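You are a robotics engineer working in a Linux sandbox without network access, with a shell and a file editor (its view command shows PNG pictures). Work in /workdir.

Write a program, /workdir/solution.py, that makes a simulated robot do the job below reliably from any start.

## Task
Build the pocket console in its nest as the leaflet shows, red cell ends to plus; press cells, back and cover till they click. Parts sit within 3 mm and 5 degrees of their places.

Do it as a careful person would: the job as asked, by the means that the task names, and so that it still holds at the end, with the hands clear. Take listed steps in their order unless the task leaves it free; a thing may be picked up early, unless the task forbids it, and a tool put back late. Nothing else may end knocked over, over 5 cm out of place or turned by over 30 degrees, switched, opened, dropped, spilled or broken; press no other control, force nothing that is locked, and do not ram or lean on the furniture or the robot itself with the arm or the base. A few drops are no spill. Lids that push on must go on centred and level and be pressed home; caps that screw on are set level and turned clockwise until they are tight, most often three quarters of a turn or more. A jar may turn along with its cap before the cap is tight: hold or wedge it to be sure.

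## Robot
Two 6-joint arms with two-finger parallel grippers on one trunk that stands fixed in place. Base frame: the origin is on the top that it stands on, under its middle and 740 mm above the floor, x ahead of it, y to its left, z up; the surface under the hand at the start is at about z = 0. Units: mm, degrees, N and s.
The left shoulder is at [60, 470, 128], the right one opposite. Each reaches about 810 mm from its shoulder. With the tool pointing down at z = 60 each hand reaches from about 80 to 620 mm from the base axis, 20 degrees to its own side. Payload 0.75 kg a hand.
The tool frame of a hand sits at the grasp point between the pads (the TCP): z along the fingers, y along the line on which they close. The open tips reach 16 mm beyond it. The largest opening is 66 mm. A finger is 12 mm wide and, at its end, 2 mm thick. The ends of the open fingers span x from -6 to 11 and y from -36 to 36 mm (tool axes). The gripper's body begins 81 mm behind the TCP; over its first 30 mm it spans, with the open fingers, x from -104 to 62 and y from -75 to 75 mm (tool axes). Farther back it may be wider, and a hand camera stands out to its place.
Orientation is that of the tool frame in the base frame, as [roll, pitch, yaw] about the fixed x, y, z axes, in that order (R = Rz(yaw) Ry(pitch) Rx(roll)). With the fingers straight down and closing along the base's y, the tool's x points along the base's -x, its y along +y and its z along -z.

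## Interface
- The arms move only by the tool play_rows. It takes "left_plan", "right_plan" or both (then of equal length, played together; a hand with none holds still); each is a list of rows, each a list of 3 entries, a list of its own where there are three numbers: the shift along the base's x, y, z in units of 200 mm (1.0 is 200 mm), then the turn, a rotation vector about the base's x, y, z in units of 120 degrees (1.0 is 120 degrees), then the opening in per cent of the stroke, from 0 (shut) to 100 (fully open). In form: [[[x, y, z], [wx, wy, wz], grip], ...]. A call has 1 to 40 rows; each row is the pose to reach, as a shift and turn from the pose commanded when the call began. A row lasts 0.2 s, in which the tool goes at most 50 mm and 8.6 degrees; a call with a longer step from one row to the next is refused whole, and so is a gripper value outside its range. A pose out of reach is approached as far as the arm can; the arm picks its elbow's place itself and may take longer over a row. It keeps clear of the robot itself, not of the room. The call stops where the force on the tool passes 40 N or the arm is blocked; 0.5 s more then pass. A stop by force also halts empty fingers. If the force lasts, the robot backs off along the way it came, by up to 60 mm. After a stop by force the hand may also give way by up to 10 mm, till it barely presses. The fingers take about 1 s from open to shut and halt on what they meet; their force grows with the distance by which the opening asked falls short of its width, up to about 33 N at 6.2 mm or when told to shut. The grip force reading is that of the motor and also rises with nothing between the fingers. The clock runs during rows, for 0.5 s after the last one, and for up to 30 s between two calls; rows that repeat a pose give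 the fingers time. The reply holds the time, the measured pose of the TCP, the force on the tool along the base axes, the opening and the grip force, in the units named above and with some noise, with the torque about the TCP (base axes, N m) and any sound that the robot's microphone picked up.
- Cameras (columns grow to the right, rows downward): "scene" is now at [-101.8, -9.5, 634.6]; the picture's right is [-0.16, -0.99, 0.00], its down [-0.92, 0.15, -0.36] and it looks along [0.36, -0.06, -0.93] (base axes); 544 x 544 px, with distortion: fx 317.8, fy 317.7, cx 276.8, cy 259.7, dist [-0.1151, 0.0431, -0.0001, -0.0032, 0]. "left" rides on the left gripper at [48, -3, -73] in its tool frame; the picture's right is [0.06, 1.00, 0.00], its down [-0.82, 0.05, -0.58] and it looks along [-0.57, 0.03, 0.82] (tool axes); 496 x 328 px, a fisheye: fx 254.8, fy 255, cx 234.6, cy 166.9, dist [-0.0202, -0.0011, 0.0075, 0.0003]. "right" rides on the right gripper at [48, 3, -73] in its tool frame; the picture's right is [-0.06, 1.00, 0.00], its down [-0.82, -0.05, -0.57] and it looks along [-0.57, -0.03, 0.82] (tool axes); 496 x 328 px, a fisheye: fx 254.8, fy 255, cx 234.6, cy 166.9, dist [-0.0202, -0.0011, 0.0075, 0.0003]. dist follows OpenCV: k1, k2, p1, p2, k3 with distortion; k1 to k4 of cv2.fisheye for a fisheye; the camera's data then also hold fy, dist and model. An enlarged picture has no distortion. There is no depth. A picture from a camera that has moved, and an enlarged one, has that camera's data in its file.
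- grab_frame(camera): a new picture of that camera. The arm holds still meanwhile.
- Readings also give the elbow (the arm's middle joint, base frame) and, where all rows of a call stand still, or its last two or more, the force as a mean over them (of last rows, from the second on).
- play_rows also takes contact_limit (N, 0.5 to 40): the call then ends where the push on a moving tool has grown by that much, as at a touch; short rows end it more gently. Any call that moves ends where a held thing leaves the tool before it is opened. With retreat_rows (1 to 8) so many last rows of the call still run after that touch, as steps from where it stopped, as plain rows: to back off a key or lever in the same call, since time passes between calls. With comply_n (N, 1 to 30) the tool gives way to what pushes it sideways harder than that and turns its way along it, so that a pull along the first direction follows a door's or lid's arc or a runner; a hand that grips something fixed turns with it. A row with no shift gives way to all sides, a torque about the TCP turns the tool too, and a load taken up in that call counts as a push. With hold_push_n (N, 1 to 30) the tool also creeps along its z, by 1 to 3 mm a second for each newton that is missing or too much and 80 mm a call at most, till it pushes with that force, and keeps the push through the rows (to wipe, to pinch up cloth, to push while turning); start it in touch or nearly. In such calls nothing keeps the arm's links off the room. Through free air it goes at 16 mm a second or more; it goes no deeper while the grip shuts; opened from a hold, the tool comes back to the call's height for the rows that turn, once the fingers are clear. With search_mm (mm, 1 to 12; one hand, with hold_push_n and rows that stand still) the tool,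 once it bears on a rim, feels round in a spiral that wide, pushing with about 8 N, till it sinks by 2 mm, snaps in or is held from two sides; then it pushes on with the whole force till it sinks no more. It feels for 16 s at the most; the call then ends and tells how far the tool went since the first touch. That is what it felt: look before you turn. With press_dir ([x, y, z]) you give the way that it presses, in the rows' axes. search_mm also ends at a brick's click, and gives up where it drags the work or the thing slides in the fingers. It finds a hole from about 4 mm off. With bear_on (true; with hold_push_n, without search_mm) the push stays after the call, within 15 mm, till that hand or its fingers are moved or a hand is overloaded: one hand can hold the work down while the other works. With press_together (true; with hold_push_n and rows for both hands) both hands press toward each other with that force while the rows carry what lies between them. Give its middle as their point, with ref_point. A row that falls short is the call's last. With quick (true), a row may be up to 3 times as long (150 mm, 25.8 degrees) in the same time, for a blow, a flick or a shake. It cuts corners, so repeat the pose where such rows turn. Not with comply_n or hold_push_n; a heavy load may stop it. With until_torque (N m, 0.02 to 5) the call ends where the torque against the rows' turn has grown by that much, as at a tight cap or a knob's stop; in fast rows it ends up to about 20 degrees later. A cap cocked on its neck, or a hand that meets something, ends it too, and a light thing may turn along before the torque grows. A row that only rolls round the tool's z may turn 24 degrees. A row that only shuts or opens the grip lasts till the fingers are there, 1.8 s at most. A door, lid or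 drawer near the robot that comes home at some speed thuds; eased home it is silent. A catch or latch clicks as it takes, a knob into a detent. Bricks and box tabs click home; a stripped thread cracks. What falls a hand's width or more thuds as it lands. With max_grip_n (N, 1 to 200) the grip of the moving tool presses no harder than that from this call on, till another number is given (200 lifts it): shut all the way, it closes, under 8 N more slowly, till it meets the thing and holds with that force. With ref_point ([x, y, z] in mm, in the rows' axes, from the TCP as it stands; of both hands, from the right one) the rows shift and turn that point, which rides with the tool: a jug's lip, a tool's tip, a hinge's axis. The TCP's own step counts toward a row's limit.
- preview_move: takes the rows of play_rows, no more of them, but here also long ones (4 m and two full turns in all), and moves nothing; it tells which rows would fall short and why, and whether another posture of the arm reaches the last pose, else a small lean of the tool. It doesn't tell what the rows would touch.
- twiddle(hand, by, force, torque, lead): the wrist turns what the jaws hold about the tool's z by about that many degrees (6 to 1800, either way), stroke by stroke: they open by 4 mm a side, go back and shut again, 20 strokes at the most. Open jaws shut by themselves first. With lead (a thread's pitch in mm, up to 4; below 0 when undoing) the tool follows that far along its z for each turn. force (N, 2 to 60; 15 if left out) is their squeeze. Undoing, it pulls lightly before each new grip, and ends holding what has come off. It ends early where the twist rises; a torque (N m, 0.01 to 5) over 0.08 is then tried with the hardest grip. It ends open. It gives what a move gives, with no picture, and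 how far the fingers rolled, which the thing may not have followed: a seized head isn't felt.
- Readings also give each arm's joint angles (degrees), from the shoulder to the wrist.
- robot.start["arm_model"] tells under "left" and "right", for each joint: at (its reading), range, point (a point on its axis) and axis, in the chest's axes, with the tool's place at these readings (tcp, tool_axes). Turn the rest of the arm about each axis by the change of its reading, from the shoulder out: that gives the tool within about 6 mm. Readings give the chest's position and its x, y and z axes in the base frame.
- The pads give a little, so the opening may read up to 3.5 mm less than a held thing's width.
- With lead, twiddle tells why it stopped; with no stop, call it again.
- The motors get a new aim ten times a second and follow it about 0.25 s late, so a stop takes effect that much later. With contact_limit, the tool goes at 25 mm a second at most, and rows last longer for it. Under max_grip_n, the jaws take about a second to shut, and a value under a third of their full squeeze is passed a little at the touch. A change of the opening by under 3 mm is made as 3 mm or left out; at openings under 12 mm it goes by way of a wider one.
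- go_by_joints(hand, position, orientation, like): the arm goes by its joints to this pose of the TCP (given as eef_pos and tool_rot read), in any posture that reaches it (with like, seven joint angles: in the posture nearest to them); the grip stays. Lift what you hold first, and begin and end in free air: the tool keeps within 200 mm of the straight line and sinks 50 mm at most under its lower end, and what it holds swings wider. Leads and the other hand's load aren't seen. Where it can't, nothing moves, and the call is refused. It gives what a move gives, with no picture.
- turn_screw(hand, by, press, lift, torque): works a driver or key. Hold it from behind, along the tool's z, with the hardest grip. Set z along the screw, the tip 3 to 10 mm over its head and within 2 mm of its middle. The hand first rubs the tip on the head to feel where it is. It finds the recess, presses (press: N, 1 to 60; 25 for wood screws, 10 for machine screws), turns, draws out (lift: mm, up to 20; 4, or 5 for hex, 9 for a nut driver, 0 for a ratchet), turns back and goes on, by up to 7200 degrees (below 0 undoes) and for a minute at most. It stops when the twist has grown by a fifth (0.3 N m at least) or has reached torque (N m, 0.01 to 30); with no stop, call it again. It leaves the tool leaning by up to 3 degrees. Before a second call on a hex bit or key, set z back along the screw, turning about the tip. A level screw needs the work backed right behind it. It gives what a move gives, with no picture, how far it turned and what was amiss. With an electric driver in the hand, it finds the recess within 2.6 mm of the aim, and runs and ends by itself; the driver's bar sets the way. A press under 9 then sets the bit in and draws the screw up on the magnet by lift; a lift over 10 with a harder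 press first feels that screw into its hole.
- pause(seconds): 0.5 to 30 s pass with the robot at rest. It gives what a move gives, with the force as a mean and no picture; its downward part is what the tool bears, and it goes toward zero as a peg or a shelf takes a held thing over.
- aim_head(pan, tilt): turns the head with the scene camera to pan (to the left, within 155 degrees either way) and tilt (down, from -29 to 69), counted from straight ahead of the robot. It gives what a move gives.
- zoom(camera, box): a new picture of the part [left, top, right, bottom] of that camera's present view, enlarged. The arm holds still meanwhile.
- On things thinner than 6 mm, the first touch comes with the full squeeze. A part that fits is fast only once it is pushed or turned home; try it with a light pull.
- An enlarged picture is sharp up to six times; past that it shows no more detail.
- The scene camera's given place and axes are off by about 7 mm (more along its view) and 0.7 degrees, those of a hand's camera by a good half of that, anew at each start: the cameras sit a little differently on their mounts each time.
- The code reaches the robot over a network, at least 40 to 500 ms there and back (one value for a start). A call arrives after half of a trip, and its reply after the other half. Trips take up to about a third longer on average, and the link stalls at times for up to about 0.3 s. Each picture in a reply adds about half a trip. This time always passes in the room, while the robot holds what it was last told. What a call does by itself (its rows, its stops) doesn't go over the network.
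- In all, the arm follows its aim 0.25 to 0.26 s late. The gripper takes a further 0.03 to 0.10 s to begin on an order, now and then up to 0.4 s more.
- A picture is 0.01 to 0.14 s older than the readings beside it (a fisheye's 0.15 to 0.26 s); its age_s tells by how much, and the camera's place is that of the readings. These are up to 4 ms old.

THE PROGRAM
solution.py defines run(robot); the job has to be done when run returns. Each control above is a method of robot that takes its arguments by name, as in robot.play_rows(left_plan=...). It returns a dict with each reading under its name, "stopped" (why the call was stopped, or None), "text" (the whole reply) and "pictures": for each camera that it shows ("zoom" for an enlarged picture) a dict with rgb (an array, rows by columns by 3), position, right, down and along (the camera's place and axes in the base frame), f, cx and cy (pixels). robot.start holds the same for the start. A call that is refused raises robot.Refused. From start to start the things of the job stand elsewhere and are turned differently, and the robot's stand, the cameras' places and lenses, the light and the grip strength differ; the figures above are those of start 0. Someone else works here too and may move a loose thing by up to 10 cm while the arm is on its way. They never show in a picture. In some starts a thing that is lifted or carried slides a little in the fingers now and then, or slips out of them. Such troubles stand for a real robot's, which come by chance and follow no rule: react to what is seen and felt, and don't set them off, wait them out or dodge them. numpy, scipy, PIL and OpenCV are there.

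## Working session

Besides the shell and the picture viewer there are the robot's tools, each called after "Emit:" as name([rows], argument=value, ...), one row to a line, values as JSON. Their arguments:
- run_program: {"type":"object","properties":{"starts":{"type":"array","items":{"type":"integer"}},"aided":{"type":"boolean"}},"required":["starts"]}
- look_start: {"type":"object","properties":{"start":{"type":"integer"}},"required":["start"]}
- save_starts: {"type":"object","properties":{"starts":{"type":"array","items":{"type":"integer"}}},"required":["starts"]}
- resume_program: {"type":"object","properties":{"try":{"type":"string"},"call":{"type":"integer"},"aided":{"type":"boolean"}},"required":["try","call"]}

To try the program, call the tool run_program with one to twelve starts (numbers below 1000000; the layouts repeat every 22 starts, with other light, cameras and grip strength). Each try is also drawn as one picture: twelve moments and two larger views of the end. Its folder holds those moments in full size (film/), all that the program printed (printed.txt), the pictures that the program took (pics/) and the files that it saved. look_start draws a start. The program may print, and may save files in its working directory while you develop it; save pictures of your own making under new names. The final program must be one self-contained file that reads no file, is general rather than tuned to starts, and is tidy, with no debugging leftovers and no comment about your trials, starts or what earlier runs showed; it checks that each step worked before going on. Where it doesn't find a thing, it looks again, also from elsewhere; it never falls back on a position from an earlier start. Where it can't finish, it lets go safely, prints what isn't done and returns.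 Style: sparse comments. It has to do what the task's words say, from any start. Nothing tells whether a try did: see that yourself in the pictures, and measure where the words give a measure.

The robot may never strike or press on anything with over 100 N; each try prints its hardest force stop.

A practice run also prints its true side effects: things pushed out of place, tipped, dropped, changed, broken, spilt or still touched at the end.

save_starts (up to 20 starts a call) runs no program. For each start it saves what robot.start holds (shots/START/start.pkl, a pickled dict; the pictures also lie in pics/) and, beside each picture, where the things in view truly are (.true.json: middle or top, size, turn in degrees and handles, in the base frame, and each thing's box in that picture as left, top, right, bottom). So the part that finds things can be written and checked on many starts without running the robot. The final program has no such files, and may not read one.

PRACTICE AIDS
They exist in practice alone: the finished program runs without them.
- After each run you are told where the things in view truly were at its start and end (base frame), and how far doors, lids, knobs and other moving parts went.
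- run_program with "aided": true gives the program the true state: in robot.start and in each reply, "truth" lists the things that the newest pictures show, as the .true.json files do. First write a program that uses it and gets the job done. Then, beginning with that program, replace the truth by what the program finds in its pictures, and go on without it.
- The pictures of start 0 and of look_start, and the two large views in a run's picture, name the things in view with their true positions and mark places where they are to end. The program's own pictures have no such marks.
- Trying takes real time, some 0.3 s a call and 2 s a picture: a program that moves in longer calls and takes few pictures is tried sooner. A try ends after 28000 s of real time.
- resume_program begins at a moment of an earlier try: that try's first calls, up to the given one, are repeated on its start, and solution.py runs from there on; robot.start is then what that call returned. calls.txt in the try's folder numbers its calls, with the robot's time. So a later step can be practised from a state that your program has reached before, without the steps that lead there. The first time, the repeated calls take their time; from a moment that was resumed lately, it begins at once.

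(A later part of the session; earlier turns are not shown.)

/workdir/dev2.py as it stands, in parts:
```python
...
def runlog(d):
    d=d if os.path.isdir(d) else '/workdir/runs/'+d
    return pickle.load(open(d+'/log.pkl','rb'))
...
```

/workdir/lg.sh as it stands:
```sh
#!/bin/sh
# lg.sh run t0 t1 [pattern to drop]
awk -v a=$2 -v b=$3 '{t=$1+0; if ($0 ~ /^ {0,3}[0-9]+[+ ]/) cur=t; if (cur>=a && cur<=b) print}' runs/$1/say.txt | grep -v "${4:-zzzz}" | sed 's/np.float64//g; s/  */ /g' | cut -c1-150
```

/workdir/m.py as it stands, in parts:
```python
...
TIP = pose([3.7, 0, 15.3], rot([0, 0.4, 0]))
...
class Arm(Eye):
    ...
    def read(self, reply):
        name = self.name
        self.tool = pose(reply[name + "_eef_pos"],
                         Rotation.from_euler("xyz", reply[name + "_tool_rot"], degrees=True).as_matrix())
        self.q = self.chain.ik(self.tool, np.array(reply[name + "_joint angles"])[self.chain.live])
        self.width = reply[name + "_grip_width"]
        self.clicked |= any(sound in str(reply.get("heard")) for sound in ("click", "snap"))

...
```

Emit:
run_program(starts=[3,5,9,15,22,23,24,26,30,38,40,41])

```text
start 3: the program ran to its end; ended at 1423 s after 1179 calls; force stops 0; side effects: none; picture: runs/023_start3/film.png
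truly, at the start (base frame, mm): screen module middle [195.0, -216.0, 14.0], turned -89.0 degrees; small speaker middle [110.0, -347.0, 8.0], turned 47.0 degrees; cross keycap middle [199.0, -276.0, 16.0], turned -89.0 degrees; round orange keycap middle [84.0, -186.0, 10.0], turned 4.0 degrees; round teal keycap middle [190.0, -160.0, 6.0], turned -10.0 degrees; shoulder keycap middle [93.0, -231.0, 15.0], turned -89.0 degrees; shoulder keycap middle [95.0, -295.0, 15.0], turned -89.0 degrees; round contact pad middle [200.0, -322.0, 13.0], turned -89.0 degrees; oval contact pad middle [144.0, -322.0, 13.0], turned -89.0 degrees; console main board middle [158.0, 196.0, 20.0], turned -83.0 degrees; small cell middle [107.0, 143.0, 14.0], turned -83.0 degrees; small cell middle [75.0, 139.0, 14.0], turned -83.0 degrees; console back middle [232.0, 206.0, 12.0], turned -83.0 degrees; battery cover middle [79.0, 232.0, 15.0], turned -83.0 degrees; yellow cloth middle [290.0, 486.0, 16.0], its own corners [[265.0, 555.0, 1.0], [214.0, 472.0, 1.0], [344.0, 367.0, 1.0], [384.0, 545.0, 1.0]], 34% lying open; key tray middle [144.0, -263.0, 15.0], turned -89.0 degrees
truly, at the end (base frame, mm): screen module middle [169.0, -30.0, 30.0], turned -91.0 degrees; small speaker middle [154.0, 18.0, 33.0], turned -16.0 degrees; cross keycap middle [114.0, -265.0, 10.0], turned -177.0 degrees; round orange keycap middle [170.0, 28.0, 28.0], turned 165.0 degrees; round teal keycap middle [178.0, 13.0, 27.0], turned 131.0 degrees; shoulder keycap middle [93.0, -231.0, 15.0], turned -89.0 degrees; shoulder keycap middle [94.0, -295.0, 15.0], turned -89.0 degrees; round contact pad middle [199.0, -323.0, 13.0], turned -89.0 degrees; oval contact pad middle [143.0, -323.0, 13.0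], turned -89.0 degrees; console main board middle [158.0, 196.0, 20.0], turned -83.0 degrees; small cell middle [107.0, 143.0, 14.0], turned -83.0 degrees; small cell middle [75.0, 139.0, 14.0], turned -83.0 degrees; console back middle [232.0, 206.0, 12.0], turned -83.0 degrees; battery cover middle [79.0, 232.0, 15.0], turned -83.0 degrees; key tray middle [144.0, -265.0, 15.0], turned -89.0 degrees; board tray middle [156.0, 196.0, 15.0], turned -83.0 degrees
Stopped because the face is not made out. Not fitted: cross key, left shoulder key, right shoulder key, oval pad, round pad, board, far cell, near cell, back, cover.

start 5: the program ran to its end; ended at 2012 s after 2022 calls; force stops 0; side effects: none; picture: runs/023_start5/film.png
truly, at the start (base frame, mm): screen module middle [188.0, -221.0, 14.0], turned -90.0 degrees; small speaker middle [170.0, -167.0, 9.0], turned -175.0 degrees; cross keycap middle [191.0, -281.0, 16.0], turned -90.0 degrees; round orange keycap middle [223.0, -163.0, 6.0], turned 91.0 degrees; round teal keycap middle [70.0, -345.0, 10.0], turned -14.0 degrees; shoulder keycap middle [86.0, -233.0, 15.0], turned -90.0 degrees; shoulder keycap middle [86.0, -297.0, 15.0], turned -90.0 degrees; round contact pad middle [191.0, -327.0, 13.0], turned -90.0 degrees; oval contact pad middle [135.0, -325.0, 13.0], turned -90.0 degrees; console main board middle [157.0, 199.0, 20.0], turned -90.0 degrees; small cell middle [99.0, 152.0, 14.0], turned -90.0 degrees; small cell middle [67.0, 152.0, 14.0], turned -90.0 degrees; console back middle [231.0, 199.0, 12.0], turned -90.0 degrees; battery cover middle [83.0, 244.0, 15.0], turned -90.0 degrees; pocket console leaflet middle [430.0, -27.0, 133.0], turned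 -87.0 degrees; console face middle [170.0, -30.0, 29.0], turned -90.0 degrees
truly, at the end (base frame, mm): screen module middle [170.0, -31.0, 26.0], turned -90.0 degrees; small speaker middle [154.0, 16.0, 26.0], turned 175.0 degrees; cross keycap middle [191.0, -281.0, 16.0], turned -90.0 degrees; round orange keycap middle [223.0, -163.0, 6.0], turned 91.0 degrees; round teal keycap middle [110.0, -230.0, 10.0], turned 121.0 degrees; shoulder keycap middle [86.0, -233.0, 15.0], turned -90.0 degrees; shoulder keycap middle [86.0, -297.0, 15.0], turned -90.0 degrees; round contact pad middle [191.0, -327.0, 13.0], turned -90.0 degrees; oval contact pad middle [135.0, -325.0, 13.0], turned -90.0 degrees; console main board middle [157.0, 199.0, 20.0], turned -90.0 degrees; small cell middle [99.0, 152.0, 14.0], turned -90.0 degrees; small cell middle [67.0, 152.0, 14.0], turned -90.0 degrees; console back middle [231.0, 199.0, 12.0], turned -90.0 degrees; battery cover middle [83.0, 244.0, 15.0], turned -90.0 degrees; key tray middle [137.0, -267.0, 15.0], turned -90.0 degrees; board tray middle [155.0, 199.0, 15.0], turned -90.0 degrees
Stopped because the teal key does not go into its seat. Not fitted: teal key, orange key, cross key, left shoulder key, right shoulder key, oval pad, round pad, board, far cell, near cell, back, cover.

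start 9: the program ran to its end; ended at 4648 s after 4866 calls; force stops 0; side effects: none; picture: runs/023_start9/film.png
truly, at the start (base frame, mm): screen module middle [192.0, -219.0, 14.0], turned -90.0 degrees; small speaker middle [132.0, -366.0, 9.0], turned -117.0 degrees; cross keycap middle [194.0, -279.0, 16.0], turned -90.0 degrees; round orange keycap middle [52.0, -204.0, 16.0], turned 30.0 degrees; round teal keycap middle [123.0, -224.0, 10.0], turned 88.0 degrees; shoulder keycap middle [90.0, -231.0, 15.0], turned -90.0 degrees; shoulder keycap middle [90.0, -295.0, 15.0], turned -90.0 degrees; round contact pad middle [194.0, -325.0, 13.0], turned -90.0 degrees; oval contact pad middle [138.0, -323.0, 13.0], turned -90.0 degrees; console main board middle [132.0, 227.0, 20.0], turned -91.0 degrees; small cell middle [73.0, 182.0, 14.0], turned -91.0 degrees; small cell middle [41.0, 182.0, 14.0], turned -91.0 degrees; console back middle [206.0, 226.0, 12.0], turned -91.0 degrees; battery cover middle [58.0, 274.0, 15.0], turned -91.0 degrees; yellow cloth middle [290.0, 486.0, 16.0], its own corners [[265.0, 555.0, 1.0], [214.0, 472.0, 1.0], [344.0, 367.0, 1.0], [384.0, 545.0, 1.0]], 34% lying open; pocket console leaflet middle [430.0, -29.0, 133.0], turned -97.0 degrees
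truly, at the end (base frame, mm): screen module middle [171.0, -29.0, 26.0], turned -90.0 degrees; small speaker middle [154.0, 18.0, 26.0], turned 43.0 degrees; cross keycap middle [167.0, -79.0, 23.0], turned -90.0 degrees; round orange keycap middle [171.0, 28.0, 23.0], turned 42.0 degrees; round teal keycap middle [179.0, 13.0, 23.0], turned 165.0 degrees; shoulder keycap middle [198.0, 23.0, 27.0], turned -90.0 degrees; shoulder keycap middle [87.0, -294.0, 15.0], turned -90.0 degrees; round contact pad middle [193.0, -323.0, 13.0], turned -91.0 degrees; oval contact pad middle [137.0, -321.0, 13.0], turned -91.0 degrees; console main board middle [132.0, 227.0, 20.0], turned -91.0 degrees; small cell middle [73.0, 182.0, 14.0], turned -91.0 degrees; small cell middle [41.0, 182.0, 14.0], turned -91.0 degrees; console back middle [206.0, 226.0, 12.0], turned -91.0 degrees; battery cover middle [58.0, 274.0, 15.0], turned -91.0 degrees; key tray middle [140.0, -263.0, 15.0], turned -90.0 degrees; board tray middle [130.0, 227.0, 15.0], turned -91.0 degrees
Stopped because the right shoulder key does not go into its seat. Not fitted: right shoulder key, oval pad, round pad, board, far cell, near cell, back, cover.

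start 15: the program ran to its end; ended at 3918 s after 3402 calls; force stops 0; side effects: none; picture: runs/023_start15/film.png
truly, at the start (base frame, mm): screen module middle [192.0, -219.0, 14.0], turned -90.0 degrees; small speaker middle [31.0, -193.0, 4.0], turned 9.0 degrees; cross keycap middle [194.0, -279.0, 16.0], turned -90.0 degrees; round orange keycap middle [161.0, -278.0, 10.0], turned 27.0 degrees; round teal keycap middle [133.0, -179.0, 10.0], turned -44.0 degrees; shoulder keycap middle [90.0, -231.0, 15.0], turned -90.0 degrees; shoulder keycap middle [90.0, -295.0, 15.0], turned -90.0 degrees; round contact pad middle [194.0, -325.0, 13.0], turned -90.0 degrees; oval contact pad middle [138.0, -323.0, 13.0], turned -90.0 degrees; console main board middle [131.0, 191.0, 20.0], turned -85.0 degrees; small cell middle [77.0, 140.0, 14.0], turned -85.0 degrees; small cell middle [45.0, 138.0, 14.0], turned -85.0 degrees; console back middle [205.0, 197.0, 12.0], turned -85.0 degrees; battery cover middle [53.0, 231.0, 15.0], turned -85.0 degrees; pocket console leaflet middle [419.0, -69.0, 133.0], turned -79.0 degrees; console face middle [170.0, -30.0, 29.0], turned -90.0 degrees
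truly, at the end (base frame, mm): screen module middle [170.0, -30.0, 26.0], turned -91.0 degrees; small speaker middle [155.0, 17.0, 26.0], turned -47.0 degrees; cross keycap middle [167.0, -80.0, 23.0], turned -91.0 degrees; round orange keycap middle [171.0, 27.0, 21.0], turned -75.0 degrees; round teal keycap middle [180.0, 12.0, 23.0], turned 66.0 degrees; shoulder keycap middle [87.0, -232.0, 15.0], turned -89.0 degrees; shoulder keycap middle [90.0, -295.0, 15.0], turned -90.0 degrees; round contact pad middle [194.0, -325.0, 13.0], turned -90.0 degrees; oval contact pad middle [138.0, -323.0, 13.0], turned -90.0 degrees; console main board middle [131.0, 191.0, 20.0], turned -85.0 degrees; small cell middle [77.0, 140.0, 14.0], turned -85.0 degrees; small cell middle [45.0, 138.0, 14.0], turned -85.0 degrees; console back middle [205.0, 197.0, 12.0], turned -85.0 degrees; battery cover middle [53.0, 231.0, 15.0], turned -85.0 degrees; key tray middle [140.0, -265.0, 15.0], turned -90.0 degrees; yellow cloth middle [290.0, 486.0, 16.0], its own corners [[265.0, 555.0, 1.0], [214.0, 472.0, 1.0], [344.0, 367.0, 1.0], [384.0, 545.0, 1.0]], 34% lying open
Stopped because the left shoulder key does not go into its seat. Not fitted: left shoulder key, right shoulder key, oval pad, round pad, board, far cell, near cell, back, cover.

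start 22: the program ran to its end; ended at 4251 s after 4102 calls; force stops 0; side effects: none; picture: runs/023_start22/film.png
truly, at the start (base frame, mm): screen module middle [192.0, -219.0, 14.0], turned -90.0 degrees; small speaker middle [95.0, -337.0, 8.0], turned 138.0 degrees; cross keycap middle [139.0, -371.0, 8.0], turned -45.0 degrees; round orange keycap middle [59.0, -238.0, 10.0], turned 62.0 degrees; round teal keycap middle [86.0, -182.0, 10.0], turned -112.0 degrees; shoulder keycap middle [90.0, -231.0, 15.0], turned -90.0 degrees; shoulder keycap middle [90.0, -295.0, 15.0], turned -90.0 degrees; round contact pad middle [194.0, -325.0, 13.0], turned -90.0 degrees; oval contact pad middle [138.0, -323.0, 13.0], turned -90.0 degrees; console main board middle [145.0, 195.0, 20.0], turned -94.0 degrees; small cell middle [84.0, 153.0, 14.0], turned -94.0 degrees; small cell middle [52.0, 155.0, 14.0], turned -94.0 degrees; console back middle [219.0, 190.0, 12.0], turned -94.0 degrees; battery cover middle [75.0, 246.0, 15.0], turned -94.0 degrees; pocket console leaflet middle [428.0, 59.0, 133.0], turned -94.0 degrees; console face middle [170.0, -30.0, 29.0], turned -90.0 degrees
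truly, at the end (base frame, mm): screen module middle [171.0, -29.0, 26.0], turned -89.0 degrees; small speaker middle [154.0, 17.0, 26.0], turned 80.0 degrees; cross keycap middle [168.0, -79.0, 23.0], turned 1.0 degrees; round orange keycap middle [171.0, 28.0, 23.0], turned 73.0 degrees; round teal keycap middle [178.0, 12.0, 23.0], turned 175.0 degrees; shoulder keycap middle [197.0, 23.0, 27.0], turned -89.0 degrees; shoulder keycap middle [91.0, -289.0, 15.0], turned 90.0 degrees; round contact pad middle [195.0, -322.0, 13.0], turned -90.0 degrees; oval contact pad middle [139.0, -320.0, 13.0], turned -90.0 degrees; console main board middle [145.0, 195.0, 20.0], turned -94.0 degrees; small cell middle [84.0, 153.0, 14.0], turned -94.0 degrees; small cell middle [52.0, 155.0, 14.0], turned -94.0 degrees; console back middle [219.0, 190.0, 12.0], turned -94.0 degrees; battery cover middle [75.0, 246.0, 15.0], turned -94.0 degrees; key tray middle [141.0, -262.0, 15.0], turned -90.0 degrees; board tray middle [143.0, 195.0, 15.0], turned -94.0 degrees
Stopped because the right shoulder key does not go into its seat. Not fitted: right shoulder key, oval pad, round pad, board, far cell, near cell, back, cover.

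start 23: the program ran to its end; ended at 3779 s after 3147 calls; force stops 1, the hardest at 40 N; side effects: none; picture: runs/023_start23/film.png
truly, at the start (base frame, mm): screen module middle [192.0, -219.0, 14.0], turned -90.0 degrees; small speaker middle [62.0, -183.0, 11.0], turned 61.0 degrees; cross keycap middle [91.0, -335.0, 10.0], turned 82.0 degrees; round orange keycap middle [136.0, -161.0, 6.0], turned -33.0 degrees; round teal keycap middle [43.0, -210.0, 6.0], turned 55.0 degrees; shoulder keycap middle [90.0, -231.0, 15.0], turned -90.0 degrees; shoulder keycap middle [90.0, -295.0, 15.0], turned -90.0 degrees; round contact pad middle [194.0, -325.0, 13.0], turned -90.0 degrees; oval contact pad middle [138.0, -323.0, 13.0], turned -90.0 degrees; console main board middle [136.0, 226.0, 20.0], turned -93.0 degrees; small cell middle [76.0, 183.0, 14.0], turned -93.0 degrees; small cell middle [44.0, 185.0, 14.0], turned -93.0 degrees; console back middle [210.0, 222.0, 12.0], turned -93.0 degrees; battery cover middle [65.0, 276.0, 15.0], turned -93.0 degrees; pocket console leaflet middle [419.0, 84.0, 133.0], turned -91.0 degrees; console face middle [170.0, -30.0, 29.0], turned -90.0 degrees
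truly, at the end (base frame, mm): screen module middle [170.0, -31.0, 26.0], turned -90.0 degrees; small speaker middle [154.0, 16.0, 26.0], turned 42.0 degrees; cross keycap middle [166.0, -81.0, 23.0], turned 90.0 degrees; round orange keycap middle [171.0, 26.0, 25.0], turned -52.0 degrees; round teal keycap middle [179.0, 11.0, 25.0], turned -29.0 degrees; shoulder keycap middle [197.0, 22.0, 30.0], turned -90.0 degrees; shoulder keycap middle [197.0, -82.0, 27.0], turned -90.0 degrees; round contact pad middle [166.0, -81.0, 29.0], turned -93.0 degrees; oval contact pad middle [175.0, 19.0, 31.0], turned -63.0 degrees; console main board middle [50.0, 182.0, 18.0], turned -94.0 degrees; small cell middle [63.0, 181.0, 20.0], turned -94.0 degrees; small cell middle [37.0, 182.0, 20.0], turned -94.0 degrees; console back middle [210.0, 222.0, 12.0], turned -93.0 degrees; battery cover middle [63.0, 265.0, 24.0], turned -94.0 degrees; key tray middle [140.0, -265.0, 15.0], turned -90.0 degrees; board tray middle [134.0, 226.0, 15.0], turned -93.0 degrees
Stopped because the near cell was not found. Not fitted: near cell, back, cover.

start 24: the program ran to its end; ended at 2145 s after 2229 calls; force stops 0; side effects: none; picture: runs/023_start24/film.png
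truly, at the start (base frame, mm): screen module middle [192.0, -219.0, 14.0], turned -90.0 degrees; small speaker middle [44.0, -255.0, 9.0], turned -2.0 degrees; cross keycap middle [139.0, -193.0, 13.0], turned -163.0 degrees; round orange keycap middle [59.0, -189.0, 10.0], turned 93.0 degrees; round teal keycap middle [103.0, -349.0, 10.0], turned 98.0 degrees; shoulder keycap middle [90.0, -231.0, 15.0], turned -90.0 degrees; shoulder keycap middle [90.0, -295.0, 15.0], turned -90.0 degrees; round contact pad middle [194.0, -325.0, 13.0], turned -90.0 degrees; oval contact pad middle [138.0, -323.0, 13.0], turned -90.0 degrees; console main board middle [160.0, 186.0, 20.0], turned -92.0 degrees; small cell middle [100.0, 142.0, 14.0], turned -92.0 degrees; small cell middle [68.0, 143.0, 14.0], turned -92.0 degrees; console back middle [234.0, 183.0, 12.0], turned -92.0 degrees; battery cover middle [88.0, 234.0, 15.0], turned -92.0 degrees; yellow cloth middle [290.0, 486.0, 16.0], its own corners [[265.0, 555.0, 1.0], [214.0, 472.0, 1.0], [344.0, 367.0, 1.0], [384.0, 545.0, 1.0]], 34% lying open; teal handheld middle [220.0, 660.0, 9.0], turned 0.0 degrees
truly, at the end (base frame, mm): console back middle [169.0, -30.0, 40.0], turned -90.0 degrees; battery cover middle [169.0, -30.0, 50.0], turned -90.0 degrees; key tray middle [140.0, -265.0, 15.0], turned -90.0 degrees; board tray middle [157.0, 186.0, 15.0], turned -92.0 degrees; yellow cloth middle [290.0, 486.0, 16.0], its own corners [[265.0, 555.0, 1.0], [214.0, 472.0, 1.0], [344.0, 367.0, 1.0], [384.0, 545.0, 1.0]], 34% lying open; orange t-shirt middle [298.0, -530.0, 30.0], its own corners (two of the hem, then the upper outer ends) [[221.0, -510.0, 2.0], [288.0, -559.0, 5.0], [286.0, -616.0,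 1.0], [243.0, -441.0, 1.0]], the middle of its top edge [396.0, -555.0, 9.0], 18% lying open; console face middle [169.0, -30.0, 29.0], turned -90.0 degrees; assembly nest middle [170.0, -30.0, 13.0], turned -90.0 degrees; teal handheld middle [220.0, 660.0, 9.0], turned 0.0 degrees; pocket console leaflet middle [430.0, -2.0, 133.0], turned -82.0 degrees

start 26: the program ran to its end; ended at 3562 s after 2595 calls; force stops 1, the hardest at 40 N; side effects: none; picture: runs/023_start26/film.png
truly, at the start (base frame, mm): screen module middle [192.0, -219.0, 14.0], turned -90.0 degrees; small speaker middle [58.0, -172.0, 14.0], turned 23.0 degrees; cross keycap middle [98.0, -162.0, 10.0], turned -178.0 degrees; round orange keycap middle [239.0, -180.0, 6.0], turned 92.0 degrees; round teal keycap middle [195.0, -297.0, 10.0], turned 91.0 degrees; shoulder keycap middle [90.0, -231.0, 15.0], turned -90.0 degrees; shoulder keycap middle [90.0, -295.0, 15.0], turned -90.0 degrees; round contact pad middle [194.0, -325.0, 13.0], turned -90.0 degrees; oval contact pad middle [138.0, -323.0, 13.0], turned -90.0 degrees; console main board middle [140.0, 185.0, 20.0], turned -93.0 degrees; small cell middle [80.0, 143.0, 14.0], turned -93.0 degrees; small cell middle [48.0, 145.0, 14.0], turned -93.0 degrees; console back middle [214.0, 181.0, 12.0], turned -93.0 degrees; battery cover middle [69.0, 236.0, 15.0], turned -93.0 degrees; pocket console leaflet middle [430.0, 20.0, 133.0], turned -87.0 degrees; console face middle [170.0, -30.0, 29.0], turned -90.0 degrees
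truly, at the end (base frame, mm): screen module middle [171.0, -29.0, 26.0], turned -90.0 degrees; small speaker middle [154.0, 17.0, 26.0], turned 20.0 degrees; cross keycap middle [168.0, -79.0, 23.0], turned -180.0 degrees; round orange keycap middle [172.0, 28.0, 23.0], turned 35.0 degrees; round teal keycap middle [180.0, 13.0, 23.0], turned 165.0 degrees; shoulder keycap middle [198.0, 23.0, 27.0], turned -90.0 degrees; shoulder keycap middle [198.0, -82.0, 27.0], turned -91.0 degrees; round contact pad middle [168.0, -80.0, 29.0], turned -89.0 degrees; oval contact pad middle [176.0, 21.0, 29.0], turned -63.0 degrees; console main board middle [66.0, 138.0, 22.0], turned -95.0 degrees; small cell middle [79.0, 136.0, 22.0], turned -94.0 degrees; console back middle [214.0, 181.0, 12.0], turned -93.0 degrees; battery cover middle [62.0, 216.0, 17.0], turned -81.0 degrees; key tray middle [140.0, -265.0, 15.0], turned -90.0 degrees; board tray middle [138.0, 186.0, 15.0], turned -93.0 degrees; yellow cloth middle [289.0, 487.0, 16.0], its own corners [[265.0, 555.0, 1.0], [214.0, 472.0, 1.0], [344.0, 367.0, 1.0], [384.0, 545.0, 1.0]], 34% lying open
Stopped because the far cell is not where it was. Not fitted: far cell, near cell, back, cover.

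start 30: the program ran to its end; ended at 535 s after 448 calls; force stops 1, the hardest at 47 N; side effects: none; picture: runs/023_start30/film.png
truly, at the start (base frame, mm): screen module middle [190.0, -220.0, 14.0], turned -91.0 degrees; small speaker middle [125.0, -177.0, 12.0], turned -76.0 degrees; cross keycap middle [121.0, -273.0, 10.0], turned -162.0 degrees; round teal keycap middle [61.0, -305.0, 10.0], turned -154.0 degrees; shoulder keycap middle [88.0, -230.0, 15.0], turned -91.0 degrees; shoulder keycap middle [87.0, -294.0, 15.0], turned -91.0 degrees; round contact pad middle [191.0, -326.0, 13.0], turned -91.0 degrees; oval contact pad middle [135.0, -323.0, 13.0], turned -91.0 degrees; console main board middle [137.0, 198.0, 20.0], turned -85.0 degrees; small cell middle [83.0, 146.0, 14.0], turned -85.0 degrees; small cell middle [51.0, 143.0, 14.0], turned -85.0 degrees; console back middle [210.0, 205.0, 12.0], turned -85.0 degrees; battery cover middle [59.0, 237.0, 15.0], turned -85.0 degrees; pocket console leaflet middle [417.0, -77.0, 133.0], turned -81.0 degrees; console face middle [170.0, -30.0, 29.0], turned -90.0 degrees; assembly nest middle [170.0, -30.0, 13.0], turned -90.0 degrees
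truly, at the end (base frame, mm): screen module middle [190.0, -216.0, 14.0], turned -91.0 degrees; small speaker middle [119.0, -182.0, 8.0], turned -89.0 degrees; cross keycap middle [121.0, -269.0, 10.0], turned -164.0 degrees; round orange keycap middle [87.0, -176.0, 10.0], turned 112.0 degrees; round teal keycap middle [60.0, -300.0, 10.0], turned -154.0 degrees; shoulder keycap middle [87.0, -226.0, 15.0], turned -91.0 degrees; shoulder keycap middle [86.0, -290.0, 15.0], turned -91.0 degrees; round contact pad middle [190.0, -322.0, 13.0], turned -91.0 degrees; oval contact pad middle [134.0, -318.0, 13.0], turned -91.0 degrees; console main board middle [137.0, 198.0, 20.0], turned -85.0 degrees; small cell middle [83.0, 146.0, 14.0], turned -85.0 degrees; small cell middle [51.0, 143.0, 14.0], turned -85.0 degrees; console back middle [210.0, 205.0, 12.0], turned -85.0 degrees; battery cover middle [59.0, 237.0, 15.0], turned -85.0 degrees; key tray middle [137.0, -261.0, 15.0], turned -91.0 degrees; board tray middle [135.0, 198.0, 15.0], turned -85.0 degrees
Stopped because the fingers did not get round the speaker. Not fitted: speaker, screen, teal key, orange key, cross key, left shoulder key, right shoulder key, oval pad, round pad, board, far cell, near cell, back, cover.

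start 38: the program ran to its end; ended at 5248 s after 3848 calls; force stops 11, the hardest at 60 N; side effects: none; picture: runs/023_start38/film.png
truly, at the start (base frame, mm): screen module middle [192.0, -219.0, 14.0], turned -90.0 degrees; small speaker middle [178.0, -164.0, 9.0], turned -179.0 degrees; cross keycap middle [194.0, -279.0, 16.0], turned -90.0 degrees; round orange keycap middle [154.0, -277.0, 10.0], turned 1.0 degrees; round teal keycap middle [69.0, -349.0, 10.0], turned -104.0 degrees; shoulder keycap middle [90.0, -231.0, 15.0], turned -90.0 degrees; shoulder keycap middle [90.0, -295.0, 15.0], turned -90.0 degrees; round contact pad middle [194.0, -325.0, 13.0], turned -90.0 degrees; oval contact pad middle [138.0, -323.0, 13.0], turned -90.0 degrees; console main board middle [137.0, 250.0, 20.0], turned -72.0 degrees; small cell middle [96.0, 188.0, 14.0], turned -72.0 degrees; small cell middle [66.0, 178.0, 14.0], turned -72.0 degrees; console back middle [207.0, 273.0, 12.0], turned -72.0 degrees; battery cover middle [52.0, 270.0, 15.0], turned -72.0 degrees; pocket console leaflet middle [423.0, -100.0, 133.0], turned -85.0 degrees; console face middle [170.0, -30.0, 29.0], turned -90.0 degrees
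truly, at the end (base frame, mm): screen module middle [170.0, -31.0, 26.0], turned -90.0 degrees; small speaker middle [154.0, 17.0, 26.0], turned 125.0 degrees; cross keycap middle [167.0, -80.0, 23.0], turned -90.0 degrees; round orange keycap middle [171.0, 26.0, 23.0], turned -153.0 degrees; round teal keycap middle [179.0, 11.0, 23.0], turned -109.0 degrees; shoulder keycap middle [198.0, 22.0, 27.0], turned -90.0 degrees; shoulder keycap middle [198.0, -82.0, 27.0], turned -90.0 degrees; round contact pad middle [167.0, -81.0, 29.0], turned -83.0 degrees; oval contact pad middle [176.0, 19.0, 29.0], turned 117.0 degrees; console main board middle [82.0, 180.0, 18.0], turned -72.0 degrees; small cell middle [94.0, 185.0, 21.0], turned -72.0 degrees; small cell middle [69.0, 176.0, 20.0], turned -72.0 degrees; console back middle [207.0, 273.0, 12.0], turned -72.0 degrees; battery cover middle [58.0, 262.0, 24.0], turned -72.0 degrees; key tray middle [140.0, -265.0, 15.0], turned -90.0 degrees; board tray middle [135.0, 249.0, 15.0], turned -72.0 degrees
Stopped because the near cell was not found. Not fitted: near cell, back, cover.

start 40: the program ran to its end; ended at 2886 s after 2543 calls; force stops 0; side effects: none; picture: runs/023_start40/film.png
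truly, at the start (base frame, mm): screen module middle [192.0, -219.0, 14.0], turned -90.0 degrees; small speaker middle [95.0, -192.0, 8.0], turned -81.0 degrees; cross keycap middle [194.0, -279.0, 16.0], turned -90.0 degrees; round orange keycap middle [174.0, -162.0, 6.0], turned 36.0 degrees; round teal keycap middle [58.0, -161.0, 6.0], turned 140.0 degrees; shoulder keycap middle [90.0, -231.0, 15.0], turned -90.0 degrees; shoulder keycap middle [90.0, -295.0, 15.0], turned -90.0 degrees; round contact pad middle [194.0, -325.0, 13.0], turned -90.0 degrees; oval contact pad middle [138.0, -323.0, 13.0], turned -90.0 degrees; console main board middle [153.0, 208.0, 20.0], turned -97.0 degrees; small cell middle [90.0, 170.0, 14.0], turned -97.0 degrees; small cell middle [58.0, 174.0, 14.0], turned -97.0 degrees; console back middle [226.0, 199.0, 12.0], turned -97.0 degrees; battery cover middle [85.0, 263.0, 15.0], turned -97.0 degrees; pocket console leaflet middle [419.0, 52.0, 133.0], turned -85.0 degrees; console face middle [170.0, -30.0, 29.0], turned -90.0 degrees
truly, at the end (base frame, mm): screen module middle [170.0, -30.0, 26.0], turned -89.0 degrees; small speaker middle [153.0, 17.0, 26.0], turned -77.0 degrees; cross keycap middle [168.0, -80.0, 23.0], turned -89.0 degrees; round orange keycap middle [170.0, 27.0, 23.0], turned -83.0 degrees; round teal keycap middle [178.0, 12.0, 23.0], turned 52.0 degrees; shoulder keycap middle [196.0, 22.0, 27.0], turned -89.0 degrees; shoulder keycap middle [92.0, -295.0, 15.0], turned -90.0 degrees; round contact pad middle [194.0, -325.0, 13.0], turned -90.0 degrees; oval contact pad middle [138.0, -323.0, 13.0], turned -90.0 degrees; console main board middle [153.0, 208.0, 20.0], turned -97.0 degrees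; small cell middle [90.0, 170.0, 14.0], turned -97.0 degrees; small cell middle [58.0, 174.0, 14.0], turned -97.0 degrees; console back middle [226.0, 199.0, 12.0], turned -97.0 degrees; battery cover middle [85.0, 263.0, 15.0], turned -97.0 degrees; key tray middle [140.0, -265.0, 15.0], turned -90.0 degrees; board tray middle [151.0, 208.0, 15.0], turned -97.0 degrees
Stopped because the right shoulder key does not go into its seat. Not fitted: right shoulder key, oval pad, round pad, board, far cell, near cell, back, cover.

start 41: the program ran to its end; ended at 3156 s after 1613 calls; force stops 0; side effects: none; picture: runs/023_start41/film.png
truly, at the start (base frame, mm): screen module middle [192.0, -219.0, 14.0], turned -90.0 degrees; small speaker middle [87.0, -346.0, 8.0], turned -23.0 degrees; cross keycap middle [43.0, -225.0, 11.0], turned -105.0 degrees; round orange keycap middle [86.0, -197.0, 10.0], turned -114.0 degrees; round teal keycap middle [158.0, -223.0, 10.0], turned -116.0 degrees; shoulder keycap middle [90.0, -231.0, 15.0], turned -90.0 degrees; shoulder keycap middle [90.0, -295.0, 15.0], turned -90.0 degrees; round contact pad middle [194.0, -325.0, 13.0], turned -90.0 degrees; oval contact pad middle [138.0, -323.0, 13.0], turned -90.0 degrees; console main board middle [127.0, 195.0, 20.0], turned -89.0 degrees; small cell middle [70.0, 148.0, 14.0], turned -89.0 degrees; small cell middle [38.0, 147.0, 14.0], turned -89.0 degrees; console back middle [201.0, 197.0, 12.0], turned -89.0 degrees; battery cover middle [52.0, 240.0, 15.0], turned -89.0 degrees; pocket console leaflet middle [420.0, 3.0, 133.0], turned -86.0 degrees; console face middle [170.0, -30.0, 29.0], turned -90.0 degrees
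truly, at the end (base frame, mm): screen module middle [170.0, -31.0, 26.0], turned -90.0 degrees; small speaker middle [154.0, 17.0, 26.0], turned -111.0 degrees; cross keycap middle [43.0, -225.0, 11.0], turned -106.0 degrees; round orange keycap middle [72.0, -68.0, 6.0], turned -76.0 degrees; round teal keycap middle [179.0, 11.0, 23.0], turned -23.0 degrees; shoulder keycap middle [89.0, -231.0, 15.0], turned -90.0 degrees; shoulder keycap middle [89.0, -295.0, 15.0], turned -90.0 degrees; round contact pad middle [194.0, -325.0, 13.0], turned -90.0 degrees; oval contact pad middle [138.0, -323.0, 13.0], turned -90.0 degrees; console main board middle [127.0, 195.0, 20.0], turned -89.0 degrees; small cell middle [70.0, 148.0, 14.0], turned -89.0 degrees; small cell middle [38.0, 147.0, 14.0], turned -89.0 degrees; console back middle [201.0, 197.0, 12.0], turned -89.0 degrees; battery cover middle [52.0, 240.0, 15.0], turned -89.0 degrees; key tray middle [140.0, -265.0, 15.0], turned -90.0 degrees; board tray middle [125.0, 195.0, 15.0], turned -89.0 degrees
Stopped because the orange key was not found. Not fitted: orange key, cross key, left shoulder key, right shoulder key, oval pad, round pad, board, far cell, near cell, back, cover.
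```

```bash
cd /workdir && for s in 3 5 9 24; do echo $s $(grep -c DRIFT runs/023_start$s/say.txt); done; grep DRIFT runs/023_start5/say.txt | head -12; ./lg.sh 023_start5 380 520 | head -70
```

```text
3 114
5 149
9 285
24 196
     DRIFT [ 0.11  0.52 -0.32 -0.   -0.    0.03]
     DRIFT [ 0.34  0.16 -0.13 -0.03  0.   -0.  ]
     DRIFT [-3.11 -0.26  0.23  0.    0.06  0.  ]
     DRIFT [-2.58  0.42 -0.32 -0.    0.07  0.08]
     DRIFT [ 0.08  0.32 -0.59  0.01  0.02  0.  ]
     DRIFT [-0.3   0.15  0.21 -0.    0.05 -0.  ]
     DRIFT [-3.15 -1.13  0.42  0.05  0.09  0.03]
     DRIFT [-2.61  0.49 -0.34  0.05  0.05  0.01]
     DRIFT [-0.29  0.28  0.24 -0.01 -0.    0.07]
     DRIFT [-2.66 -0.3   0.3   0.06  0.1   0.05]
     DRIFT [-1.6   1.03 -0.65 -0.04  0.05 -0.01]
     DRIFT [ 0.46 -1.    0.22 -0.04  0.02  0.01]
 396 #101 obs right face 0.82 197 [-0.8 0.43 -0.06 -0.03 -0.02 0.19] [ 0.31 -0.24 0.03]
 in hand #102 True [0.85, 0.85] [-0.04 -0.02 -0. 0.39 -0.24 0.13] at [ 0.29 0.12 -0.11] hold z -0.11 w 11.8
 399+0 #102 align <186.0 8.8 21.7 l162> [0] -> None [ -0.42 1.32 -11.9 ] [0.2 0. 0.4]
 399+3 #102 creep <186.0 8.8 30.0 l162> [3] -> None [0.2 0.45 0.33] [-0.2 -0.1 0.2]
 DRIFT [-3.73 -0.84 -0.67 -0.06 0.05 0.03]
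 402 #103 obs right face 0.83 191 [ 0.17 -0.54 0.1 -0.09 -0.03 0.06] [ 0.08 0.17 -0.05]
 in hand #104 True [0.79, 0.8] [ 0.01 0.01 -0. -0.04 -0.03 -0.01] at [ 0.3 0.13 -0.11] hold z -0.11 w 11.8
 402+0 #104 align <185.9 8.7 21.7 l162> [0] -> None [ 4.11 0.79 -7.12] [-0.1 -0.2 0.2]
 402+10 #104 creep <185.9 8.7 29.0 l162> [10] -> None [-0.14 0.13 -0.21] [ 0.1 -0.1 0.2]
 412+6 #104 guide <185.9 8.7 23.7 l162> [6] -> 4.33 [-0.34 -0.33 -4.33] [-0.5 0.2 0. ]
 418+3 #104 guide <185.9 8.7 30.5 l162> [3] -> -0.59 [-0.58 -0.09 -0.59] [-0. 0. 0.3]
 421+0 #104 align <185.9 8.7 21.7 l162> [0] -> None [-0.58 -0.09 -9.42] [-0. 0. 0.3]
 421+1 #104 creep <185.9 8.7 30.0 l162> [1] -> None [-0.35 -0.22 -0.71] [-0.1 -0. 0.3]
 DRIFT [-3.47 -0.56 -1. -0.02 0.03 0.08]
 422 #105 obs right face 0.86 188 [ 0.28 0.15 -0.08 -0.08 -0.22 0.05] [-0.13 0.01 0.02]
 in hand #106 True [0.75, 0.8] [ -1.5 -0.26 0.63 3.26 -10.86 1.34] at [-1.2 -0.12 0.52] hold z 0.51 w 11.8
 422+2 #106 align <186.5 7.8 23.0 l151> [1] -> None [ 2.27 0.87 -7.58] [-0.3 -0.3 0. ]
 424+3 #106 creep <186.5 7.8 30.3 l151> [3] -> None [-0.09 0.02 0.16] [ 0.1 -0.2 0. ]
 427+8 #106 guide <186.5 7.8 25.0 l151> [8] -> 2.30 [-0.74 -0.62 -2.63] [-0.4 0.5 -0.3]
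 435+4 #106 guide <186.5 7.8 30.8 l151> [4] -> 0.37 [ 0.55 -0.03 0.63] [-0.1 0.1 0.1]
 439+0 #106 align <186.5 7.8 23.0 l151> [0] -> None [ 0.55 -0.03 -7.17] [-0.1 0.1 0.1]
 439+1 #106 creep <186.5 7.8 31.3 l151> [1] -> None [-0.43 0.33 0.23] [ 0.1 -0.1 0.1]
 DRIFT [-3.44 -0.69 -1.04 -0.02 0.03 0.07]
 440 #107 obs right face 0.78 189 [-0.18 0.07 0.38 -0.08 -0.08 -0.04] [ 0.03 -0.04 -0.27]
 in hand #108 True [0.91, 0.89] [ 1.67 0.04 -1.72 -1.43 2.42 -0.67] at [ 0.47 -0.08 -1.2 ] hold z -1.19 w 11.8
 440+1 #108 align <186.0 8.3 20.6 l153> [1] -> None [-1.3 0.23 -6.54] [ 0.9 0.3 -0.4]
 441+7 #108 creep <186.1 7.8 27.9 l153> [7] -> None [ 0.12 0.02 -0.39] [ 0.9 0.1 -0.4]
 448+6 #108 guide <186.1 7.8 22.6 l153> [6] -> 4.48 [ 0.25 0.34 -4.48] [ 0.1 0.4 -0.4]
 454+2 #108 guide <186.0 8.3 29.6 l153> [2] -> -0.18 [-0.58 -0.69 -0.18] [-0.1 0.3 -0.4]
 456+0 #108 align <186.0 8.3 20.6 l153> [0] -> None [-0.58 -0.69 -9.16] [-0.1 0.3 -0.4]
 456+1 #108 creep <186.0 8.3 28.9 l153> [1] -> None [-0.33 -0.13 -0.24] [ 0. 0.2 -0.3]
 DRIFT [-3.35 -1.01 -0.87 -0.02 0.04 0.06]
 457 #109 obs right face 0.78 190 [ 0.04 -0.21 -0.16 -0.09 -0.19 0.06] [-0.01 0.1 -0.09]
 in hand #110 True [0.91, 0.9] [-0.13 -0.1 -0.04 0.29 -0.27 0.14] at [ 0.34 -0.18 -1.24] hold z -1.19 w 11.8
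 457+0 #110 align <186.0 8.1 20.7 l153> [0] -> None [ 3.09 0.58 -7.82] [-0.4 0.2 -0.3]
 457+6 #110 creep <186.3 8.5 28.0 l153> [6] -> None [-0.15 0.04 0.21] [-0.4 0.2 -0.3]
 463+6 #110 guide <186.3 8.5 22.7 l153> [6] -> 4.52 [-0.17 -0.24 -4.52] [-0.7 0.5 -0.6]
 469+4 #110 guide <186.0 8.1 29.7 l153> [4] -> 0.32 [-0.18 0.67 0.32] [-0.3 0.3 -0.3]
 473+0 #110 align <186.0 8.1 20.7 l153> [0] -> None [-0.18 0.67 -8.7 ] [-0.3 0.3 -0.3]
 473+0 #110 creep <186.0 8.1 29.0 l153> [0] -> None [-0.18 0.67 -0.4 ] [-0.3 0.3 -0.3]
 DRIFT [-3.48 -0.76 -0.99 -0.05 0.06 -0.01]
 473 #111 obs right face 0.79 189 [ 0.06 0.07 -0.19 -0.13 -0.23 0.06] [-0.05 0.02 0.08]
 in hand #112 True [0.91, 0.9] [ 0.04 0.03 -0. -0.38 0.09 -0.19] at [ 0.38 -0.15 -1.24] hold z -1.19 w 11.8
 473+0 #112 align <186.0 8.1 20.7 l153> [0] -> None [ 3.38 1.59 -7.91] [ 0.1 0. -0.2]
 473+7 #112 creep <185.5 8.0 28.0 l153> [7] -> None [-0.15 0.15 0.42] [ 0. -0.1 -0.2]
 480+5 #112 guide <185.5 8.0 22.7 l153> [5] -> 4.62 [-0.17 -0.07 -4.62] [-0.2 0.3 -0.5]
 485+3 #112 guide <186.0 8.1 29.8 l153> [3] -> 0.22 [-0.41 0.23 0.22] [ 0. 0.1 -0.2]
 488+0 #112 align <186.0 8.1 20.7 l153> [0] -> None [-0.41 0.23 -8.91] [ 0. 0.1 -0.2]
 488+0 #112 creep <186.0 8.1 29.0 l153> [0] -> None [-0.41 0.23 -0.61] [ 0. 0.1 -0.2]
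 DRIFT [-3.5 -0.6 -0.99 0.04 0.08 0.04]
 488 #113 obs right face 0.81 195 [-0.14 -0.05 0.01 -0.06 -0.12 -0.01] [0.05 0.04 0.06]
 in hand #114 True [0.91, 0.91] [-0.02 0.01 -0. -0.12 0. -0.06] at [ 0.36 -0.13 -1.24] hold z -1.19 w 11.8
 488+0 #114 align <186.0 8.1 20.7 l153> [0] -> None [ 2.99 0.79 -7.9 ] [ 0.1 -0.1 -0.3]
 488+8 #114 creep <186.4 7.8 28.0 l153> [8] -> None [-0.07 -0.02 0.04] [ 0.1 -0.2 -0.3]
 496+6 #114 guide <186.4 7.8 22.7 l153> [6] -> 4.71 [-0.32 -1.21 -4.71] [-0.3 0.3 -0.5]
 502+5 #114 guide <186.0 8.1 29.9 l153> [5] -> 0.24 [-0.19 0.71 0.24] [ 0.2 -0.1 -0.2]
 507+0 #114 align <186.0 8.1 20.7 l153> [0] -> None [-0.19 0.71 -8.97] [ 0.2 -0.1 -0.2]
 507+1 #114 creep <186.0 8.1 29.0 l153> [1] -> None [-0.52 -0.42 -0.17] [-0.1 -0. -0.3]
 DRIFT [-3.63 -0.88 -1.06 -0.05 0.07 0.04]
 508 #115 obs right face 0.8 192 [-0.09 -0.13 -0.1 -0.1 -0.25 -0.11] [0.08 0.1 0.13]
 in hand #116 True [0.9, 0.89] [ 0.01 -0. -0. 0.13 0.13 0.07] at [ 0.37 -0.14 -1.24] hold z -1.19 w 11.8
 508+0 #116 align <186.0 8.0 20.7 l153> [0] -> None [ 3. 0.34 -7.5 ] [-0.1 0.1 -0.4]
 508+4 #116 creep <185.8 8.5 28.0 l153> [4] -> None [-0.02 0.06 -0.04] [-0.1 0.1 -0.3]
 512+6 #116 guide <185.8 8.5 22.7 l153> [6] -> 4.61 [-0.15 0.16 -4.61] [-0.3 0.5 -0.5]
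 518+3 #116 guide <186.0 8.0 29.8 l153> [3] -> -0.44 [ 0.37 -0.63 -0.44] [-0.2 0.2 -0.3]
 383+138#116 seat right <9.0 42.0 16.8 l0> [124] -> !! the teal key does not go into its seat
```

```bash
cd /workdir && cat > t2.py <<'E'
exec(open('dev2.py').read())
L=runlog('023_start5')
R=[l for l in L['log'] if l['kind']=='read' and 395<=l['t']<=424]
for l in R: print(round(l['t'],1),l['T'][:3,3],l['q'],'cmd',(l['cmd']@TIP)[:3,3])
for n in range(101,107):
    v=L['views'][n]; print(n,v['t'],v['hand'][:3,3],v['q'])
E
python t2.py; grep -n "" runs/023_start5/calls.txt | awk '$2>=395 && $2<=404' | cut -c1-150
```

```text
396.4 [186.96   9.61  40.43] [ 82.44  40.61  63.48 -14.29  87.47 -50.2 ] cmd [178.94   7.89  48.97]
399.3 [186.4    7.5   33.61] [ 82.53  41.01  64.17 -14.26  86.94 -49.57] cmd [178.18   8.36  41.97]
400.3 [185.31   9.25  32.79] [ 82.66  41.02  64.24 -14.22  86.45 -49.52] cmd [176.12   7.53  36.52]
401.3 [186.81   9.47  31.59] [ 82.49  41.09  64.33 -14.22  86.13 -49.55] cmd [179.92   6.35  35.25]
402.2 [185.78   8.34  29.68] [ 82.57  41.09  64.73 -14.18  85.96 -49.47] cmd [176.38   6.63  34.94]
403.7 [185.35   8.79  28.5 ] [ 82.6   41.14  64.86 -14.2   85.77 -49.49] cmd [179.84   5.41  32.1 ]
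404.6 [185.35   8.79  28.5 ] [ 82.6   41.14  64.86 -14.2   85.77 -49.49] cmd [180.19   6.32  35.29]
405.6 [185.45   8.69  28.5 ] [ 82.59  41.12  64.9  -14.2   85.75 -49.5 ] cmd [180.52   6.34  35.4 ]
406.6 [185.45   8.69  28.5 ] [ 82.59  41.12  64.9  -14.2   85.75 -49.5 ] cmd [180.65   6.29  35.46]
407.6 [185.55   8.69  28.5 ] [ 82.58  41.12  64.89 -14.2   85.75 -49.51] cmd [180.87   6.27  35.78]
408.6 [185.65   8.69  28.5 ] [ 82.57  41.12  64.89 -14.2   85.75 -49.52] cmd [180.96   6.4   35.88]
409.5 [187.85   7.81  28.31] [ 82.32  41.15  64.89 -14.25  85.82 -49.65] cmd [180.99   6.46  36.18]
410.5 [186.04   7.91  28.7 ] [ 82.5   41.14  64.83 -14.16  85.98 -49.6 ] cmd [176.86   7.23  34.22]
411.5 [186.06   8.3   28.31] [ 82.53  41.31  64.63 -14.23  86.09 -49.57] cmd [177.88   8.01  34.84]
412.5 [186.06   8.59  29.22] [ 82.54  41.32  64.43 -14.23  86.28 -49.61] cmd [177.89   8.34  35.69]
413.4 [186.14   8.67  28.21] [ 82.5   41.47  64.35 -14.17  86.27 -49.63] cmd [177.69   8.96  33.25]
414.4 [186.16   8.9   28.22] [ 82.53  41.45  64.38 -14.23  86.19 -49.6 ] cmd [177.63   9.35  31.56]
415.4 [186.18   8.93  28.13] [ 82.57  41.35  64.58 -14.34  85.97 -49.43] cmd [177.35   6.17  32.77]
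416.4 [186.22   8.88  28.15] [ 82.61  41.21  64.85 -14.46  85.71 -49.35] cmd [177.15   5.75  31.78]
417.4 [186.23   8.99  28.04] [ 82.63  40.93  65.34 -14.5   85.15 -49.28] cmd [177.32   5.26  30.48]
418.3 [186.23   8.99  28.04] [ 82.63  40.93  65.34 -14.5   85.15 -49.28] cmd [178.79   5.43  31.18]
419.3 [186.69   8.77  28.73] [ 82.51  41.17  64.78 -14.34  85.81 -49.49] cmd [179.2    7.97  35.42]
420.3 [186.48   8.7   31.13] [ 82.53  41.15  64.37 -14.32  86.4  -49.48] cmd [177.56   8.46  38.15]
421.3 [186.48   8.8   31.13] [ 82.53  41.17  64.33 -14.32  86.41 -49.49] cmd [178.36   8.02  38.3 ]
422.2 [186.27   8.92  30.72] [ 82.52  41.16  64.4  -14.24  86.28 -49.48] cmd [176.32   6.45  37.07]
423.9 [184.3    6.91  30.54] [ 84.88  49.61  51.87 -19.66 100.13 -50.42] cmd [176.32   6.45  37.07]
101 396.4 [183.34   8.71  39.6 ] [ 82.8   40.26  64.26 -14.19  87.05 -49.84]
102 396.4 [183.94   8.43  39.59] [ 82.8   40.26  64.26 -14.19  87.05 -49.84]
103 402.2 [182.05   7.49  28.91] [ 82.95  40.89  65.25 -14.08  85.79 -49.09]
104 402.2 [181.82   7.92  28.83] [ 82.94  40.89  65.25 -14.08  85.8  -49.09]
105 422.2 [182.8    8.36  29.72] [ 82.88  40.99  64.91 -14.17  86.04 -49.15]
106 422.2 [182.57   8.2   29.7 ] [ 82.88  41.    64.92 -14.17  86.03 -49.15]
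350:350 396.4 s play_rows
351:351 396.5 s grab_frame
352:352 396.6 s grab_frame
353:353 396.7 s zoom
354:354 396.9 s preview_move
355:355 399.3 s play_rows
356:356 400.3 s play_rows
357:357 401.3 s play_rows
358:358 402.2 s play_rows
359:359 402.3 s grab_frame
360:360 402.4 s grab_frame
361:361 402.5 s zoom
362:362 403.7 s play_rows
```

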